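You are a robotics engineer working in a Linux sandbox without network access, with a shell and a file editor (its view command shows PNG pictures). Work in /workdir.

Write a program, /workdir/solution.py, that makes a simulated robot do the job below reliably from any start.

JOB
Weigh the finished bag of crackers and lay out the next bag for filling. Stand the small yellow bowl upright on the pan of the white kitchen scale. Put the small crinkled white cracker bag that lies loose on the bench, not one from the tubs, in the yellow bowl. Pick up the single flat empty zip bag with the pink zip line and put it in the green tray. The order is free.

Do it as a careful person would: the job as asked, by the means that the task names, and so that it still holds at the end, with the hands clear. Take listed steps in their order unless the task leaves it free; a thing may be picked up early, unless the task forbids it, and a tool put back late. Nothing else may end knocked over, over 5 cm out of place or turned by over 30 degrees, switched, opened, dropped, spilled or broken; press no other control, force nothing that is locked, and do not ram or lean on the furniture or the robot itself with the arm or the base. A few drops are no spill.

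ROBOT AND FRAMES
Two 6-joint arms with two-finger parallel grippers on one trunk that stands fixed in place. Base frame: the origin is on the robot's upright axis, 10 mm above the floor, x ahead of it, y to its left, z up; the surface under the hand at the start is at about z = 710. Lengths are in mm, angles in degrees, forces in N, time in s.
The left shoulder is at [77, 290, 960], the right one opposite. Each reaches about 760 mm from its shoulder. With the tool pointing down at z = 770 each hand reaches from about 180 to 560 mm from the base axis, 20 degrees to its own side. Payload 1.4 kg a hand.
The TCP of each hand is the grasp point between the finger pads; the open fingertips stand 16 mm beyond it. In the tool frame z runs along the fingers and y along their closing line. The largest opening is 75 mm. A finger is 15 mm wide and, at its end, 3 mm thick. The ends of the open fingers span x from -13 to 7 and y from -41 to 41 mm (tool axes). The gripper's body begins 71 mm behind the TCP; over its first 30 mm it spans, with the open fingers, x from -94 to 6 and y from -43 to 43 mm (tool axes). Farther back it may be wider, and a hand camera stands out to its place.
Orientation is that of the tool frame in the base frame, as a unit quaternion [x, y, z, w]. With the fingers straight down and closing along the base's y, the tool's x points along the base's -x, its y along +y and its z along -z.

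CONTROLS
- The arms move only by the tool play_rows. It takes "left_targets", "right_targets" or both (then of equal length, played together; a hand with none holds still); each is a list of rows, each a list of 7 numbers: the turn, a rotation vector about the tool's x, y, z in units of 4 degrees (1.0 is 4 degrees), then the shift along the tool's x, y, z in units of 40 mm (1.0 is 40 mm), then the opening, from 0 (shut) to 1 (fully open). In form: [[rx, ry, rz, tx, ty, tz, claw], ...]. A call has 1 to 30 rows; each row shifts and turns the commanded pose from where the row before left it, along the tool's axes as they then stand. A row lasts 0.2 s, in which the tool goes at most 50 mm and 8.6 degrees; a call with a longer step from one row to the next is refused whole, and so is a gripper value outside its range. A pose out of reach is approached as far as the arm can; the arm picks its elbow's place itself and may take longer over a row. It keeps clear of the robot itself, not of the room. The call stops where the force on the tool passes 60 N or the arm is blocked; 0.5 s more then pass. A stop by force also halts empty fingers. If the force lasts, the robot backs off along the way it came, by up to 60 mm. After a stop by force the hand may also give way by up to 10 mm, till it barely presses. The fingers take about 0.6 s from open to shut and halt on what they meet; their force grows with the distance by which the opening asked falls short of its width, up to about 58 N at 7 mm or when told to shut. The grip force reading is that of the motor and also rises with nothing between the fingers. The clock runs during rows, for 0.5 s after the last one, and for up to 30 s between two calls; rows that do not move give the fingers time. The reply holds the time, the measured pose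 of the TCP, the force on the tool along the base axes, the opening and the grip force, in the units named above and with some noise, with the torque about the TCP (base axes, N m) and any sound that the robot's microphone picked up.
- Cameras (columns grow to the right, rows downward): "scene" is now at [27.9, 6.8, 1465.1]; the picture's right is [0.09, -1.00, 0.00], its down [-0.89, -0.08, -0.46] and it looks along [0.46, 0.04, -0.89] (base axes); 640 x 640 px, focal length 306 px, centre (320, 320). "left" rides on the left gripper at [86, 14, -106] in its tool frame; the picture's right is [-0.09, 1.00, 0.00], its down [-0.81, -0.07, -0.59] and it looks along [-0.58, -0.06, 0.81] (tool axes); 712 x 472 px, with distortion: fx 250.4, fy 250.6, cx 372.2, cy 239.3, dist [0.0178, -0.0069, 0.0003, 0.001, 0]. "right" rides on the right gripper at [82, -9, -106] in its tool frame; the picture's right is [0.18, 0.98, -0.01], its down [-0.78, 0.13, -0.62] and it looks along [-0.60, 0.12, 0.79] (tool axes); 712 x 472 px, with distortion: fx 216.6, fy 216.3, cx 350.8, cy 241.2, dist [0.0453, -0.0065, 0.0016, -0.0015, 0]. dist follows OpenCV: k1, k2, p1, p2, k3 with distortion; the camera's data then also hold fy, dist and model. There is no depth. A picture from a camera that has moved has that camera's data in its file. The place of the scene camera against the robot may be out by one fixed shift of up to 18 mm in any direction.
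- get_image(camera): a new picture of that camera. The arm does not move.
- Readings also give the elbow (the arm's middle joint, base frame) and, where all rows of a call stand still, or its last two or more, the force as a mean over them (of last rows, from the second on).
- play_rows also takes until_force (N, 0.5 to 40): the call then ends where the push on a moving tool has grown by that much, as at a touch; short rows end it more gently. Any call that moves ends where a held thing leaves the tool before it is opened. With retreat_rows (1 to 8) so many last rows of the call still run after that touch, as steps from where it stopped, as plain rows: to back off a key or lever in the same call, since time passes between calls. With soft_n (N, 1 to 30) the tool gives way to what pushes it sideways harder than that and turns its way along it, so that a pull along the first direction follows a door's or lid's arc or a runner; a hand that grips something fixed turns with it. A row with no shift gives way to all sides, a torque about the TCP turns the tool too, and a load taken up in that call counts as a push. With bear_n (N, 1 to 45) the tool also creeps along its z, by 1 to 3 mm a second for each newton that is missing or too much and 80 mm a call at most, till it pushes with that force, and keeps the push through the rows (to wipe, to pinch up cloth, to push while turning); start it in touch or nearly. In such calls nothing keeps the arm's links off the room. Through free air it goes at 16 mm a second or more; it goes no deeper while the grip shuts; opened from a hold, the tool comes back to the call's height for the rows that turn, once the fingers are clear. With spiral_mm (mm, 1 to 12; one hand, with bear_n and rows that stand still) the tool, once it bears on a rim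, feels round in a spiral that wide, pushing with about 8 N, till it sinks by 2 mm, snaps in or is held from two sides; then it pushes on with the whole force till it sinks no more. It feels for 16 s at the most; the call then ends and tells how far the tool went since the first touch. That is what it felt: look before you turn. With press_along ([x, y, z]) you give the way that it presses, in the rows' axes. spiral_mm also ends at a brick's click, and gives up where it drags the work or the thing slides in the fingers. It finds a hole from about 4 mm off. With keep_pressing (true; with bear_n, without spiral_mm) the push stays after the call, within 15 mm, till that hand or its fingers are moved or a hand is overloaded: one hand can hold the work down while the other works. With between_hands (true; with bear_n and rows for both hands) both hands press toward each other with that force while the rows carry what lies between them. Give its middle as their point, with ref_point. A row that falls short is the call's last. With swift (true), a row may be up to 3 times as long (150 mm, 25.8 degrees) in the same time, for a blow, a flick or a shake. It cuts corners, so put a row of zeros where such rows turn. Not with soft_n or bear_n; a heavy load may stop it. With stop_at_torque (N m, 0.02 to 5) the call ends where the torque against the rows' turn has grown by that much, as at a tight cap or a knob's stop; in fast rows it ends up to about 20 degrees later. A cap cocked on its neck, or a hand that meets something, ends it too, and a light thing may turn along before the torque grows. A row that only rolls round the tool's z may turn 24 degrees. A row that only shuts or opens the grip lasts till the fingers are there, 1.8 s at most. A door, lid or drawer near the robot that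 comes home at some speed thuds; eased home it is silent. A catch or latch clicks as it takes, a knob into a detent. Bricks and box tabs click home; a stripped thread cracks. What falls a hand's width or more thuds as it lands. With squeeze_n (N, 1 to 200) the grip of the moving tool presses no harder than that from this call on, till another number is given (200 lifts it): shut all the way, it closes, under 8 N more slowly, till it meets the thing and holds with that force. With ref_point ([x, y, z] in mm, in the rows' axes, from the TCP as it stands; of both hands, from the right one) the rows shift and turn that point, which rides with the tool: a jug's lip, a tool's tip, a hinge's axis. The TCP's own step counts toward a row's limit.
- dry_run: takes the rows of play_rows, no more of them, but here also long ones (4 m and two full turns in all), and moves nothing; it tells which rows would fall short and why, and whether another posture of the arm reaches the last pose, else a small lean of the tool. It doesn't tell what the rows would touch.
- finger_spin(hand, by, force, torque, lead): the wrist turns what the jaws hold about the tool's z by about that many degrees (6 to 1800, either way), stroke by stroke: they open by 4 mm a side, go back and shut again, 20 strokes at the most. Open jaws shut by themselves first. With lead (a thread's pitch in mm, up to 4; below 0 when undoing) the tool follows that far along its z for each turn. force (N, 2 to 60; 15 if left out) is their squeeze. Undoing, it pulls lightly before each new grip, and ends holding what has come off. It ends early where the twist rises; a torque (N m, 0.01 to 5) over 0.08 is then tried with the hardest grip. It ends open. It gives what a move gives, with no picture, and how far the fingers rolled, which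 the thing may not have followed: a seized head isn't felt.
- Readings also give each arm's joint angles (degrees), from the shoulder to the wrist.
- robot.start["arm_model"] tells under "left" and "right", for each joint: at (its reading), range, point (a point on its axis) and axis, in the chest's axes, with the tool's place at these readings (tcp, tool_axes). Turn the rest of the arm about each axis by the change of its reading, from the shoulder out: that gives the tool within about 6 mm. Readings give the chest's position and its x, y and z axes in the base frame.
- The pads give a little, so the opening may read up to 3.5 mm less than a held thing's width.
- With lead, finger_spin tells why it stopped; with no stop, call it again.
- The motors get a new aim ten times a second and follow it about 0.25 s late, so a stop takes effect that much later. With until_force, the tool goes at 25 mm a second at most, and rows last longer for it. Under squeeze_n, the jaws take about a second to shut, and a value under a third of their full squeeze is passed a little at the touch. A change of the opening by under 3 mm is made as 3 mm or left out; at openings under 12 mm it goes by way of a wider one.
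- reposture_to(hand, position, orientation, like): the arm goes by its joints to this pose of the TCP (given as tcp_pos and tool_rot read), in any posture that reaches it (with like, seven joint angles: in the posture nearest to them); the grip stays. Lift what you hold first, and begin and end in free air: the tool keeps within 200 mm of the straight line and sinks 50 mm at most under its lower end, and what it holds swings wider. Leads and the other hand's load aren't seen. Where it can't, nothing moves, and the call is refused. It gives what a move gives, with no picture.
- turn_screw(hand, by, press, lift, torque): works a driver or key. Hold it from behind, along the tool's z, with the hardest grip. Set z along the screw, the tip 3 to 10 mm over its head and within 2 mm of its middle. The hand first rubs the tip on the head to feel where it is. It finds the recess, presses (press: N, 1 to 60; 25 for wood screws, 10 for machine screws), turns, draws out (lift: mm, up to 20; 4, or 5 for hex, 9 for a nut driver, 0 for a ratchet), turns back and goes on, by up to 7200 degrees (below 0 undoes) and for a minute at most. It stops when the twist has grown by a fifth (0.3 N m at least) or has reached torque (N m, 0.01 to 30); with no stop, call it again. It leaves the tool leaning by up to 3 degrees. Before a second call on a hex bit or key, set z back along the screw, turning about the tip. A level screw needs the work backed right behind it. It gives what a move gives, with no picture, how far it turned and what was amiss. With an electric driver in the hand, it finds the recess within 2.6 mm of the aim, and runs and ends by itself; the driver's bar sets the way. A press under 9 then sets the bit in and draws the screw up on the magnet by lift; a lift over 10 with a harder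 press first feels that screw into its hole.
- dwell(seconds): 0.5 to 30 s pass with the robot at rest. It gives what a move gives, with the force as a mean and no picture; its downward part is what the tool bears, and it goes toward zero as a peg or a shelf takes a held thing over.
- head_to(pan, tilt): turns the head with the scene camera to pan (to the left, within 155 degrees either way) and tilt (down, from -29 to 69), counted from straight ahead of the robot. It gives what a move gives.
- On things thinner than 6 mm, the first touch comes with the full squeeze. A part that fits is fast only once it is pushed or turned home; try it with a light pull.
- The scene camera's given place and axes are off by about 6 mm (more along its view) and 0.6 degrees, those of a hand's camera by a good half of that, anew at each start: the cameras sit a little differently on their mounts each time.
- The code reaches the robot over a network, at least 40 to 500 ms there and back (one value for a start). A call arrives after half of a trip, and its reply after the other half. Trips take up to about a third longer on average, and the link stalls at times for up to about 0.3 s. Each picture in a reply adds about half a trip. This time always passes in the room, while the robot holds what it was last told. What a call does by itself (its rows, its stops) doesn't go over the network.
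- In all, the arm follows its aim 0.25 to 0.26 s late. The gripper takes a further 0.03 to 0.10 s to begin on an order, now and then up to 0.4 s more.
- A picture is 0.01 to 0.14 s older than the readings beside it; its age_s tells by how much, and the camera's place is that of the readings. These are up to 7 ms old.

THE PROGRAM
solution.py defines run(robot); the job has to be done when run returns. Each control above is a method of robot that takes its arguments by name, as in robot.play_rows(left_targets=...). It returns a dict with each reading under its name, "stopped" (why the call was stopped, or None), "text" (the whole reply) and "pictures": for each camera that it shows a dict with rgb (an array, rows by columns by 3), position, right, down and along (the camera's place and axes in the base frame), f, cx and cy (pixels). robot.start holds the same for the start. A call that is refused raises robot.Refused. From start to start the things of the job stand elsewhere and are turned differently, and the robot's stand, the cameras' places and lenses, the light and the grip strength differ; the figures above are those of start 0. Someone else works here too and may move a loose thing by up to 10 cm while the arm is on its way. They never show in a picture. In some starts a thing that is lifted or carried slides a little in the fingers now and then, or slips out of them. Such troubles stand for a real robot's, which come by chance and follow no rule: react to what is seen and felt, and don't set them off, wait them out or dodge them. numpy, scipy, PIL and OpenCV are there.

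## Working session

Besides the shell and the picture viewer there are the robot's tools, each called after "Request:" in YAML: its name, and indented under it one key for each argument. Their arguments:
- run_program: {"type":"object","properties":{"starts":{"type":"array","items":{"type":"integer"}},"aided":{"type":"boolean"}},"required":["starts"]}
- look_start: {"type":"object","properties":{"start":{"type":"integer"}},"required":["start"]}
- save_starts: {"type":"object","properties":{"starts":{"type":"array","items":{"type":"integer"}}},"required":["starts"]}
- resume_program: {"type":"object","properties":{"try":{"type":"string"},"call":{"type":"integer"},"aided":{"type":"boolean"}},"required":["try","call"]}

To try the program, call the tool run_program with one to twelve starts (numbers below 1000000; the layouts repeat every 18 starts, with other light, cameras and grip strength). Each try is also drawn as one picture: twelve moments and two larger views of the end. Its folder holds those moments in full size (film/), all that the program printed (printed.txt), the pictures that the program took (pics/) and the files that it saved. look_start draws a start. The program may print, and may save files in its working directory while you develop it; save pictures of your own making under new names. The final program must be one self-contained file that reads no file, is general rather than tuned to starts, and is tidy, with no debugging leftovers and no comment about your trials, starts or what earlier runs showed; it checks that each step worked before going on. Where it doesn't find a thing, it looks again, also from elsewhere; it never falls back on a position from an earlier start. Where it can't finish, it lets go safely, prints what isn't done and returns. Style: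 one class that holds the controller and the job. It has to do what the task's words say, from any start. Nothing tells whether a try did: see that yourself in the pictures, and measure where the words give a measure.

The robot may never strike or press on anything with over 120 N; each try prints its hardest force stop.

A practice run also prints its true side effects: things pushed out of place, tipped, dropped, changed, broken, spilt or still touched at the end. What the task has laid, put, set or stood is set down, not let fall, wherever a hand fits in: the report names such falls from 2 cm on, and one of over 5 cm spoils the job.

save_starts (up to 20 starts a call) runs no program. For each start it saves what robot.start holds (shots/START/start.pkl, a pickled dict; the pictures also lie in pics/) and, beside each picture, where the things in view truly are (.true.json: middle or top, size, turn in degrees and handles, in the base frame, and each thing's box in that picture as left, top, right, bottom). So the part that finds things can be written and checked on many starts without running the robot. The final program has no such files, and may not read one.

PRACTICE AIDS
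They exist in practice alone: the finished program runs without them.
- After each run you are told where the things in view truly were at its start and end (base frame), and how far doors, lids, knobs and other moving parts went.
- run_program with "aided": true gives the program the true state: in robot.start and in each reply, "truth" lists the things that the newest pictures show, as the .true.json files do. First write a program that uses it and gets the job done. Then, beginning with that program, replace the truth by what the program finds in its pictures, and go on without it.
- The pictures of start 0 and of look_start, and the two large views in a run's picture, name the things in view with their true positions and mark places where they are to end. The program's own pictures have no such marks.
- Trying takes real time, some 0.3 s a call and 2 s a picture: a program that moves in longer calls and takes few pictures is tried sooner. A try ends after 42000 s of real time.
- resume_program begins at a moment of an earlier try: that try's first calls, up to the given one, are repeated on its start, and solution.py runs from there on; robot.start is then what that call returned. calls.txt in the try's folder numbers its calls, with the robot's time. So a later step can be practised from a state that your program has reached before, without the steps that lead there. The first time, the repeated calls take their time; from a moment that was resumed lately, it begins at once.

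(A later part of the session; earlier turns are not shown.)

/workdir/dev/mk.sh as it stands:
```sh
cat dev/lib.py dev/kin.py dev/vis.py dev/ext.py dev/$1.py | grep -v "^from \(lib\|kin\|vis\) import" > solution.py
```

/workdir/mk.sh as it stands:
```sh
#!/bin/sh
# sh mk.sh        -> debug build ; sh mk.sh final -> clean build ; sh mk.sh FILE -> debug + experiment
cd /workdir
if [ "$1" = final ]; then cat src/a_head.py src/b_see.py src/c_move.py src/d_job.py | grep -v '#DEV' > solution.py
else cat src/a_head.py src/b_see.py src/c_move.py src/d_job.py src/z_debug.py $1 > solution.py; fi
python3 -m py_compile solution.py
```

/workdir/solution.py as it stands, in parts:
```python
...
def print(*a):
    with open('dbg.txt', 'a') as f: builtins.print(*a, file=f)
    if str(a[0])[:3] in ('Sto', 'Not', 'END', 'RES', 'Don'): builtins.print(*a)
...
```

Request:
run_program:
  starts: [47,45,36,37]
  aided: true

```text
start 47: the program ran to its end; ended at 414 s after 245 calls; force stops 0; side effects: none; picture: runs/028_start47/film.png
truly, at the start (base frame, mm): small yellow bowl middle [313.0, 162.0, 742.0], turned 155.0 degrees; kitchen scale pan top [472.0, 290.0, 737.0], turned 56.0 degrees; fresh cracker bag middle [432.0, -1.0, 728.0], turned 55.0 degrees; weighing bowl top [313.0, 162.0, 723.0], turned 155.0 degrees; empty zip bag middle [521.0, -95.0, 719.0], its own corners [[486.0, -140.0, 719.0], [548.0, -145.0, 719.0], [556.0, -54.0, 719.0], [494.0, -49.0, 719.0]], 100% lying open; green tray top [655.0, -267.0, 723.0], turned -42.0 degrees; mixed cracker bag middle [595.0, 166.0, 884.0], turned -118.0 degrees; mixed cracker bag middle [589.0, 90.0, 871.0], turned -82.0 degrees; kitchen scale middle [487.0, 280.0, 728.0], turned 56.0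 degrees; mixed cracker bag middle [623.0, 109.0, 916.0], turned 113.0 degrees; mixed cracker bag middle [595.0, 148.0, 819.0], turned -125.0 degrees; hanging edge of the table cloth middle [503.0, -246.0, 661.0], its own corners [[338.0, -103.0, 499.0], [677.0, -401.0, 673.0], [677.0, -401.0, 699.0], [328.0, -92.0, 699.0]], 37% lying open; mixed cracker bag middle [630.0, 38.0, 899.0], turned 19.0 degrees; mixed cracker bag middle [643.0, 134.0, 907.0], turned -132.0 degrees; mixed cracker bag middle [597.0, 77.0, 821.0], turned -65.0 degrees; mixed cracker bag middle [641.0, 20.0, 859.0], turned 156.0 degrees
truly, at the end (base frame, mm): small yellow bowl middle [476.0, 293.0, 760.0], turned -173.0 degrees; kitchen scale pan top [472.0, 290.0, 737.0], turned 56.0 degrees; fresh cracker bag middle [484.0, 284.0, 757.0]; weighing bowl top [476.0, 293.0, 741.0], turned -173.0 degrees; empty zip bag middle [569.0, -216.0, 727.0], its own corners [[534.0, -192.0, 724.0], [590.0, -183.0, 724.0], [600.0, -243.0, 732.0], [553.0, -242.0, 746.0]], 59% lying open; green tray top [655.0, -267.0, 723.0], turned -42.0 degrees; kitchen scale middle [487.0, 280.0, 728.0], turned 56.0 degrees
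truly, parts that move: kitchen scale tare button slides from 0 (shut) to 2 (open) mm: -0 at the start, -0 to -0 on the way, -0 at the end
RES slip cracker bag -20
Stopped a step: injected slip
RES slip bowl -27
Stopped a step: injected slip
RES slip zip bag -14
Stopped a step: injected slip
END time 413.9 calls 245

start 45: the program ran to its end; ended at 357 s after 241 calls; force stops 0; side effects: none; picture: runs/028_start45/film.png
truly, at the start (base frame, mm): small yellow bowl middle [311.0, 49.0, 741.0], turned 39.0 degrees; kitchen scale pan top [541.0, 233.0, 735.0], turned 34.0 degrees; fresh cracker bag middle [414.0, -70.0, 727.0], turned 169.0 degrees; weighing bowl top [311.0, 49.0, 721.0], turned 39.0 degrees; empty zip bag middle [522.0, -141.0, 718.0], its own corners [[482.0, -182.0, 718.0], [543.0, -194.0, 718.0], [561.0, -103.0, 718.0], [500.0, -91.0, 718.0]], 100% lying open; green tray top [661.0, -330.0, 721.0], turned -36.0 degrees; mixed cracker bag middle [628.0, 110.0, 883.0], turned -125.0 degrees; mixed cracker bag middle [612.0, 35.0, 870.0], turned -89.0 degrees; kitchen scale middle [551.0, 219.0, 726.0], turned 34.0 degrees; mixed cracker bag middle [626.0, 93.0, 818.0], turned -132.0 degrees; mixed cracker bag middle [648.0, 50.0, 915.0], turned 105.0 degrees; mixed cracker bag middle [646.0, -21.0, 897.0], turned 12.0 degrees; mixed cracker bag middle [672.0, 72.0, 905.0], turned -139.0 degrees; mixed cracker bag middle [654.0, -40.0, 858.0], turned 149.0 degrees; hanging edge of the table cloth middle [483.0, -286.0, 660.0], its own corners [[338.0, -123.0, 498.0], [636.0, -462.0, 672.0], [636.0, -462.0, 697.0], [330.0, -110.0, 697.0]], 37% lying open; mixed cracker bag middle [691.0, 140.0, 906.0], turned -159.0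 degrees
truly, at the end (base frame, mm): small yellow bowl middle [538.0, 235.0, 759.0], turned 175.0 degrees; kitchen scale pan top [541.0, 233.0, 735.0], turned 34.0 degrees; fresh cracker bag middle [541.0, 233.0, 752.0]; weighing bowl top [538.0, 235.0, 739.0], turned 175.0 degrees; empty zip bag middle [566.0, -285.0, 726.0], its own corners [[527.0, -303.0, 727.0], [575.0, -326.0, 738.0], [604.0, -264.0, 722.0], [548.0, -249.0, 722.0]], 67% lying open; green tray top [661.0, -330.0, 721.0], turned -36.0 degrees; hanging edge of the table cloth middle [483.0, -286.0, 660.0], its own corners [[338.0, -123.0, 498.0], [636.0, -462.0, 672.0], [636.0, -462.0, 697.0], [330.0, -110.0, 697.0]], 37% lying open
truly, parts that move: kitchen scale tare button slides from 0 (shut) to 2 (open) mm: -0 at the start, -0 to -0 on the way, -0 at the end
RES slip cracker bag 8
Stopped a step: injected slip
RES slip bowl 8
Stopped a step: injected slip
RES slip zip bag 1
Stopped a step: injected slip
END time 356.6 calls 241

start 36: the program ran to its end; ended at 286 s after 183 calls; force stops 0; side effects: none; picture: runs/028_start36/film.png
truly, at the start (base frame, mm): small yellow bowl middle [313.0, 155.0, 734.0], turned 42.0 degrees; kitchen scale pan top [439.0, 282.0, 728.0], turned 49.0 degrees; fresh cracker bag middle [383.0, -12.0, 720.0], turned -104.0 degrees; weighing bowl top [313.0, 155.0, 714.0], turned 42.0 degrees; empty zip bag middle [473.0, -99.0, 711.0], its own corners [[437.0, -142.0, 711.0], [499.0, -149.0, 711.0], [509.0, -58.0, 711.0], [448.0, -51.0, 711.0]], 100% lying open; green tray top [599.0, -285.0, 714.0], turned 136.0 degrees; mixed cracker bag middle [560.0, 160.0, 876.0], turned -121.0 degrees; kitchen scale middle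 [452.0, 270.0, 719.0], turned 49.0 degrees; mixed cracker bag middle [550.0, 84.0, 863.0], turned -85.0 degrees; mixed cracker bag middle [559.0, 142.0, 811.0], turned -128.0 degrees; mixed cracker bag middle [585.0, 101.0, 908.0], turned 110.0 degrees; mixed cracker bag middle [606.0, 125.0, 898.0], turned -135.0 degrees; mixed cracker bag middle [606.0, 166.0, 850.0], turned -123.0 degrees; mixed cracker bag middle [620.0, 195.0, 899.0], turned -154.0 degrees; mixed cracker bag middle [610.0, 195.0, 841.0], turned -167.0 degrees; mixed cracker bag middle [557.0, 71.0, 813.0], turned -68.0 degrees
truly, at the end (base frame, mm): small yellow bowl middle [439.0, 279.0, 752.0], turned 60.0 degrees; kitchen scale pan top [439.0, 282.0, 728.0], turned 49.0 degrees; fresh cracker bag middle [441.0, 279.0, 747.0]; weighing bowl top [439.0, 279.0, 732.0], turned 60.0 degrees; empty zip bag middle [542.0, -176.0, 723.0], its own corners [[494.0, -163.0, 726.0], [542.0, -124.0, 718.0], [584.0, -187.0, 740.0], [534.0, -218.0, 736.0]], 82% lying open; green tray top [599.0, -285.0, 714.0], turned 136.0 degrees; kitchen scale middle [452.0, 270.0, 719.0], turned 49.0 degrees; mixed cracker bag middle [560.0, 160.0, 876.0], turned -121.0 degrees; mixed cracker bag middle [620.0, 195.0, 899.0], turned -154.0 degrees
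truly, parts that move: kitchen scale tare button slides from 0 (shut) to 2 (open) mm: -0 at the start, -0 to -0 on the way, -0 at the end
RES slip cracker bag 13
Stopped a step: injected slip
Stopped a step: the cracker bag is not where it was
RES slip bowl 12
Stopped a step: injected slip
RES slip zip bag -27
Stopped a step: injected slip
END time 285.9 calls 183

start 37: the program ran to its end; ended at 426 s after 258 calls; force stops 0; side effects: none; picture: runs/028_start37/film.png
truly, at the start (base frame, mm): small yellow bowl middle [333.0, 134.0, 745.0], turned -81.0 degrees; kitchen scale pan top [484.0, 245.0, 739.0], turned 38.0 degrees; fresh cracker bag middle [426.0, -34.0, 731.0], turned 12.0 degrees; weighing bowl top [333.0, 134.0, 725.0], turned -81.0 degrees; empty zip bag middle [471.0, -140.0, 722.0], its own corners [[431.0, -180.0, 722.0], [491.0, -193.0, 722.0], [510.0, -103.0, 722.0], [450.0, -90.0, 722.0]], 100% lying open; green tray top [583.0, -327.0, 725.0], turned -48.0 degrees; mixed cracker bag middle [576.0, 110.0, 887.0], turned -125.0 degrees; mixed cracker bag middle [561.0, 35.0, 874.0], turned -89.0 degrees; mixed cracker bag middle [574.0, 93.0, 822.0], turned -132.0 degrees; mixed cracker bag middle [597.0, 50.0, 919.0], turned 106.0 degrees; kitchen scale middle [495.0, 231.0, 730.0], turned 38.0 degrees; mixed cracker bag middle [620.0, 72.0, 910.0], turned -139.0 degrees; mixed cracker bag middle [568.0, 22.0, 824.0], turned -72.0 degrees; mixed cracker bag middle [595.0, -21.0, 902.0], turned 12.0 degrees; mixed cracker bag middle [622.0, 113.0, 861.0], turned -127.0 degrees; mixed cracker bag middle [628.0, 142.0, 853.0], turned -171.0 degrees
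truly, at the end (base frame, mm): small yellow bowl middle [485.0, 246.0, 763.0], turned -50.0 degrees; kitchen scale pan top [484.0, 245.0, 739.0], turned 38.0 degrees; fresh cracker bag middle [479.0, 245.0, 758.0]; weighing bowl top [485.0, 246.0, 743.0], turned -50.0 degrees; empty zip bag middle [537.0, -292.0, 731.0], its own corners [[505.0, -269.0, 727.0], [500.0, -302.0, 751.0], [560.0, -330.0, 726.0], [578.0, -272.0, 732.0]], 66% lying open; green tray top [583.0, -327.0, 725.0], turned -48.0 degrees; kitchen scale middle [495.0, 231.0, 730.0], turned 38.0 degrees; hanging edge of the table cloth middle [435.0, -287.0, 664.0], its own corners [[289.0, -125.0, 502.0], [588.0, -462.0, 676.0], [589.0, -462.0, 702.0], [280.0, -113.0, 702.0]], 37% lying open; green tray middle [583.0, -327.0, 744.0], turned -48.0 degrees
truly, parts that move: kitchen scale tare button slides from 0 (shut) to 2 (open) mm: -0 at the start, -0 to -0 on the way, -0 at the end
RES slip cracker bag -8
Stopped a step: injected slip
RES slip bowl 17
Stopped a step: injected slip
Stopped a step: the bowl is not where it was
RES slip zip bag 20
Stopped a step: injected slip
END time 425.4 calls 258
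```

View /workdir/runs/028_start36/film.png

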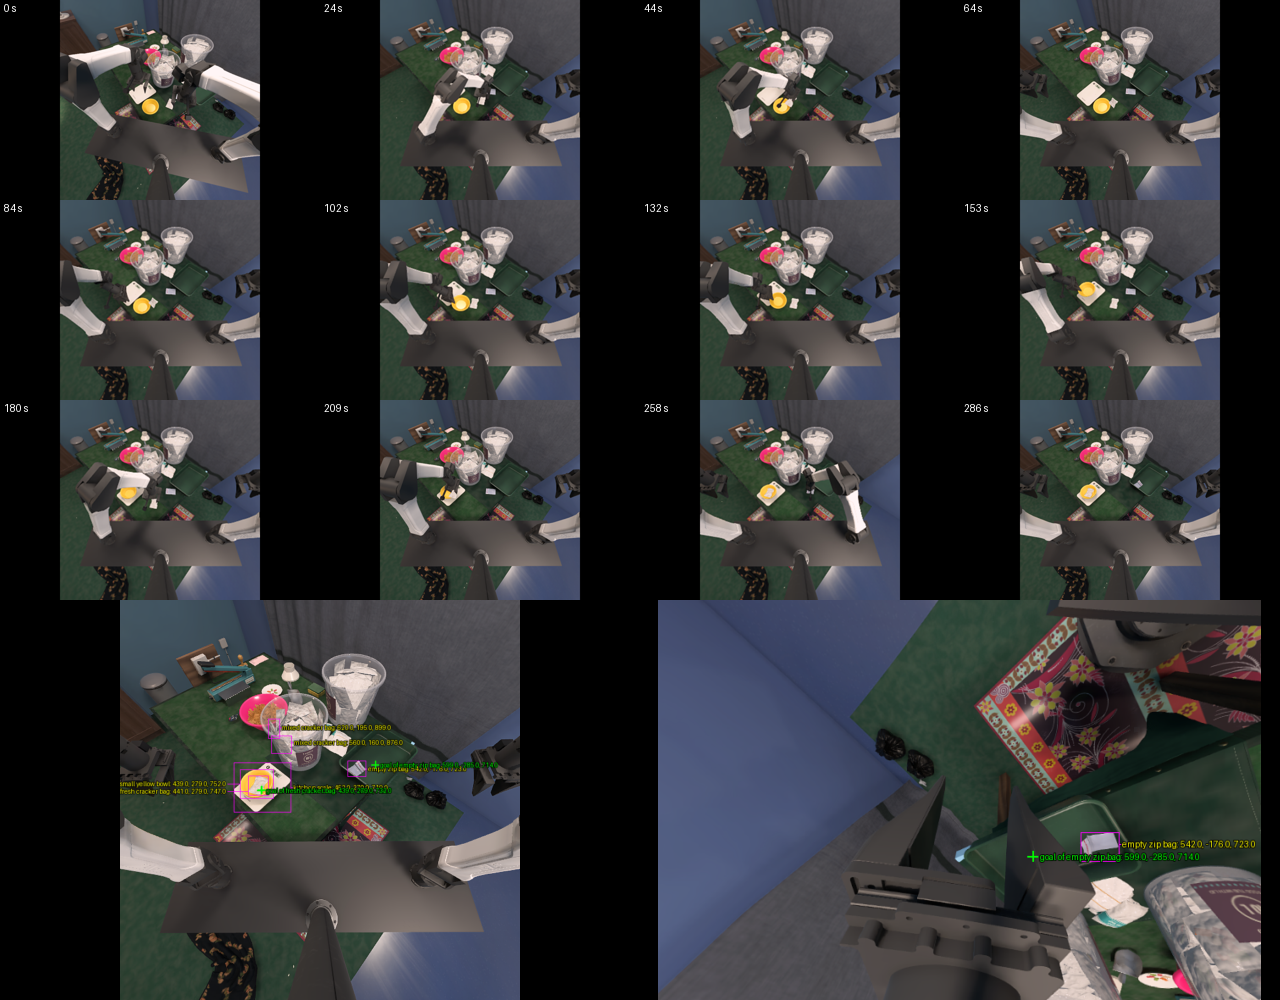

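```bash
cd /workdir && cut -c1-170 runs/028_start36/dbg.txt | tail -60
```

```text
154 LOOK 23 scene z717 e[ 10.9  -1.8 -14.3   0.    0.6   0. ] tu(645,101,-90) sc(450,268,-41) tr(603,-291,-44) cr(346,49,-12) zi(475,-105,84)
154 LOOK 24 left z717 e[-2.1 -3.1  8.3 -1.  -1.8 -0.7] sc(450,267,-40) cr(348,52,-9) zi(475,-105,84)
  bowl [437.5 279.   42.   -0.3  -0.4] off [-61.3   2.3  43.2]
  mv l [423. 339.  74.] [ 5.  3. 37.] x1 err [0.8 0.4 0.1] [-0.3 -0.3  0.3] F[-6. -4.  2.] g8.2
  mv l [423. 339.  62.] [ 5.  3. 37.] x1 err [0.8 0.  3.4] [-0.4 -0.1 -0.1] F[-1. -0.  1.] g8.2
  fingers 32.0 32.5 0.1
  mv l [419. 365.  99.] [ 5.  3. 37.] x1 err [-2.5 -3.2 -7.7] [-0.8  1.1  0.1] F[ 3. -0. -3.] g32.5
  mv l [417. 362. 105.] [ 6.  2. 38.] x1 err [-0.3  0.2  0.6] [ 0.  -0.1 -0.1] F[-3. -2. -2.] g32.5
  mv l [270. 460. 283.] [-0.  0. -0.] x1 err [ 2.  -1.7 -0.3] [-0.1  0.   0.1] F[ 2.  1. -1.] g32.5
170 LOOK 25 scene z717 e[ 10.6  -1.8 -14.3  -0.    0.6   0. ] bo(437,276,-79 h18 t0,0) tu(645,101,-90) sc(451,267,-41) tr(603,-292,-44) cr(347,49,-12) zi(475,-105,84)
PLAN cracker bag left cost 2.6 off [ 0.   0.  19.1] ypr [-12.  12.   0.] loc [-0. 12. -0.] {'cr': 6} 2.0s
  mv l [329.  53. 102.] [-12.  12.   0.] x1 err [-3.6  7.6  2.5] [ 0.5 -0.6 -0.1] F[-1.  2.  0.] g75.0
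177 LOOK 26 left z717 e[-1.8 -3.   5.3 -1.8  1.5 -0.7] bo(416,261,-90 h18 t0,-0) sc(450,267,-41) cr(344,43,-11)
  mv l [339.  44.  47.] [-11.  12.   0.] x3 err [-1.2  0.7 -2.5] [ 0.4  0.1 -0.1] F[ 4. -3. -2.] g75.0
184 LOOK 27 left z717 e[-1.8 -3.   4.6 -1.7  1.3 -0.7] cr(344,43,-12)
  mv l [344.  43.  19.] [-12.  12.   0.] x2 err [ 0.1  0.1 -1.1] [ 0.2 -0.2 -0. ] F[-4.  5.  2.] g75.0
  fingers 44.0 44.1 0.6
  mv l [345.  43.  47.] [-12.  12.  -0.] x2 err [-0.4 -0.1  0.2] [0.1 0.1 0. ] F[ 2. -0. -3.] g44.1
193 LOOK 28 scene z717 e[ 10.6  -1.8 -14.3   0.    0.6   0. ] tu(645,101,-90) tr(603,-292,-44) zi(475,-105,84)
193 LOOK 29 left z717 e[-2.4  0.8  4.5 -0.2  0.  -1. ] sc(450,267,-40)
  mv l [344.  47.  99.] [-12.  13.  -2.] x1 err [-0.5  1.5 -0.1] [ 0.1 -0.1  0. ] F[ 0.  0. -4.] g44.1
  mv l [382. 157.  99.] [-13.  12.  -1.] x2 err [-0.4 -1.  -0.4] [-0.1  0.1 -0.1] F[ 1. -1. -0.] g44.1
202 LOOK 30 scene z717 e[ 10.4  -2.2 -14.    0.    0.6   0.1] tu(645,101,-90) tr(604,-292,-44) zi(475,-105,84)
202 LOOK 31 left z717 e[-2.8 -1.5  5.6 -0.5  0.4 -1.5] bo(435,275,-91 h18 t0,-0) zi(475,-105,84)
  mv l [408. 214.  99.] [-15.  12.  -0.] x1 err [-2.7  1.   2. ] [ 0.2 -0.1  0.2] F[-3.  0. -0.] g44.1
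208 LOOK 32 scene z717 e[ 10.4  -2.4 -13.9   0.    0.6   0.1] tu(645,101,-90) tr(604,-292,-44) zi(475,-105,84)
208 LOOK 33 left z717 e[-2.5 -1.8  4.6 -1.   0.3 -1.5] bo(435,272,-86 h18 t0,-0) zi(475,-105,84)
  mv l [435. 272.  98.] [-15.  12.  -0.] x1 err [ 2.9 -0.2  1.2] [-0.6 -0.8 -0.1] F[-6. -1. -1.] g44.1
214 LOOK 34 scene z717 e[ 10.5  -2.5 -13.8   0.    0.6   0.1] tu(645,101,-90) sc(450,268,-40) tr(604,-292,-44) zi(475,-105,84)
214 LOOK 35 left z717 e[-2.5 -1.1  7.6 -0.8  0.4 -1.5] bo(438,277,-92 h18 t-0,-0) zi(475,-105,84)
  mv l [438. 277.  72.] [-15.  12.  -0.] x1 err [ 2.5 -2.3  1.9] [-0.2  0.  -0.4] F[0. 0. 2.] g44.1
  mv l [438. 277.  46.] [-15.  12.  -0.] x1 err [0.7 1.6 0.8] [-0.2 -0.2  0.1] F[ 0. -0.  2.] g44.1
  fingers 64.0 64.1 0.0
  mv l [428. 282.  89.] [-15.  12.   0.] x1 err [-1.1 -1.1 -5.7] [0.1 0.6 0.1] F[ 7. -1. -2.] g64.1
  mv l [427. 281. 105.] [-15.  11.   0.] x1 err [-5.   0.3 -3.2] [ 0.1  0.8 -0.1] F[ 0. -2. -2.] g64.1
  mv l [270. 460. 283.] [-0.  0. -0.] x1 err [ 2.1 -2.5  1.1] [-0.5 -0.4  0.2] F[-1. -3. -4.] g64.1
231 LOOK 36 scene z717 e[ 10.6  -2.1 -13.7  -0.    0.6   0.1] bo(435,276,-77 h18 t0,-0) tu(645,101,-90) sc(450,268,-40) tr(604,-292,-44) cr(440,278,-20 h27 t0,0) zi(475,-
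PLAN zip bag right cost 4.6 off [11.  11.8 17.7] ypr [-6. 20.  1.] loc [-90.  20.  -0.] {'be': 55, 'tu': 42, 'tr': 17} 4.0s
  mv r [436. -89.  97.] [-6. 20.  1.] x1 err [-3.2  0.7  6. ] [1.2 0.4 0.6] F[-5. -3.  0.] g28.2
239 LOOK 37 right z712 e[-1.4  1.5  6.7  1.  -3.9  0.7] zi(476,-106,84)
  mv r [456. -92.  43.] [-6. 20.  1.] x3 err [ 1.9  0.6 -0. ] [-0.1 -0.4  0.1] F[1. 2. 1.] g28.2
246 LOOK 38 right z712 e[-2.2  1.9  5.8  1.  -4.   1. ] zi(476,-106,84)
  mv r [465. -94.  22.] [-6. 20.  1.] x3 err [ 0.9  0.5 -0.3] [ 0.2 -0.1  0.1] F[ 4.  2. -0.] g28.2
  press 7 0 [-6. 20.  1.] [ 8.3  3.  -5.4] z 16.2 [-6. 22. -0.] [-3.6, -1.4, 9.6] g 1.6
  mv r [474. -90.  46.] [-6. 22. -0.] x3 err [-2.5  0.8 -1.4] [-0.1  0.7 -0.1] F[-4. -2. -1.] g1.6
262 LOOK 39 scene z712 e[ 11.2  -2.2 -17.6  -0.1   0.6   0.1] bo(436,276,-74 h18 t0,-0) tu(646,100,-90) sc(451,267,-40) cr(440,275,-20 h27 t0,0)
262 LOOK 40 right z712 e[-2.1  1.8  5.7  1.  -4.   1. ]
  mv r [472. -89.  82.] [-6. 21. -0.] x1 err [ 1.6 -0.2 -0.1] [ 0.3 -0.4  0.1] F[ 1. -0. -2.] g1.6
  mv r [ 512. -152.   85.] [-4. 21. -0.] x2 err [0.9 2.1 2.1] [ 0.1 -0.3  0.1] F[-4. -2.  1.] g1.6
  fingers 75 75.0 0.0
  fingers 75 75.0 0.0
  fingers 0 0.0 38.6
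RES slip zip bag -27
Stopped a step: injected slip
275 LOOK 41 right z712 e[-2.1  1.8  5.7  1.  -4.   1. ]
  fingers 50.0 50.1 0.2
  mv r [ 514. -151.  132.] [-4. 21. -0.] x2 err [ 0.  -0.8 -0.4] [ 0.   0.3 -0.1] F[ 3.  2. -1.] g50.1
  mv r [ 270. -460.  288.] [-0.  0. -0.] x1 err [ 1.5  0.4 -1.1] [ 1. -1. -0.] F[-0.  2. -2.] g50.1
286 LOOK 42 scene z712 e[ 11.2  -1.7 -17.5  -0.1   0.7   0.1] bo(436,276,-73 h18 t0,-0) tu(646,100,-90) sc(451,267,-41) tr(605,-293,-44) cr(440,275,-20 h27 t0,0) zi(549,-
END time 285.9 calls 183
```

```bash
cd /workdir && rm -rf tmp/src_v3 && cp -r src tmp/src_v3 && sh mk.sh final && awk 'length>120{print FILENAME": "FNR": "length}' solution.py; (python3 -m pyflakes solution.py || python3 -m pylint --version) 2>&1 | head; python3 - <<'E'
import ast,re,inspect,sys
src=open('/workdir/solution.py').read(); t=ast.parse(src)
sys.path.insert(0,'/workdir'); import solution as S
# unused constants / methods
for n in t.body:
    if isinstance(n,ast.Assign):
        for x in ast.walk(n.targets[0]):
            if isinstance(x,ast.Name) and len(re.findall(r'\b'+x.id+r'\b',src))<2: print('unused',x.id)
for m in vars(S.Job):
    if not m.startswith('__') and len(re.findall(r'\.'+m+r'\b',src))<1: print('unused method',m)
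# check call signatures
attrs=set(re.findall(r'self\.(\w+)(?:, self\.\w+)* *=',src))|set(vars(S.Job))
for n in ast.walk(t):
    if isinstance(n,ast.Attribute) and isinstance(n.value,ast.Name) and n.value.id=='self' and n.attr not in attrs: print('unknown attr',n.attr,n.lineno)
    if isinstance(n,ast.Call) and isinstance(n.func,ast.Attribute) and isinstance(n.func.value,ast.Name) and n.func.value.id=='self':
        name,args=n.func.attr,n.args
        if name=='attempt': name,args=args[0].attr,args[1:]
        if any(isinstance(a,ast.Starred) for a in args): continue
        f=getattr(S.Job,name); st=isinstance(vars(S.Job)[name],staticmethod)
        try: inspect.signature(f).bind(*([0]*(len(args)+(not st))),**{k.arg:0 for k in n.keywords if k.arg})
        except TypeError as e: print(name,n.lineno,e)
# undefined globals
import dis,builtins,types
def walk(c):
    for i in dis.get_instructions(c):
        if i.opname=='LOAD_GLOBAL' and not hasattr(S,i.argval) and not hasattr(builtins,i.argval): print('undefined',i.argval,c.co_name)
    for k in c.co_consts:
        if isinstance(k,types.CodeType): walk(k)
walk(compile(src,'s','exec'))
print('ok')
E
sh mk.sh
```

```text
python3.13: No module named pyflakes
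python3.13: No module named pylint
ok
```

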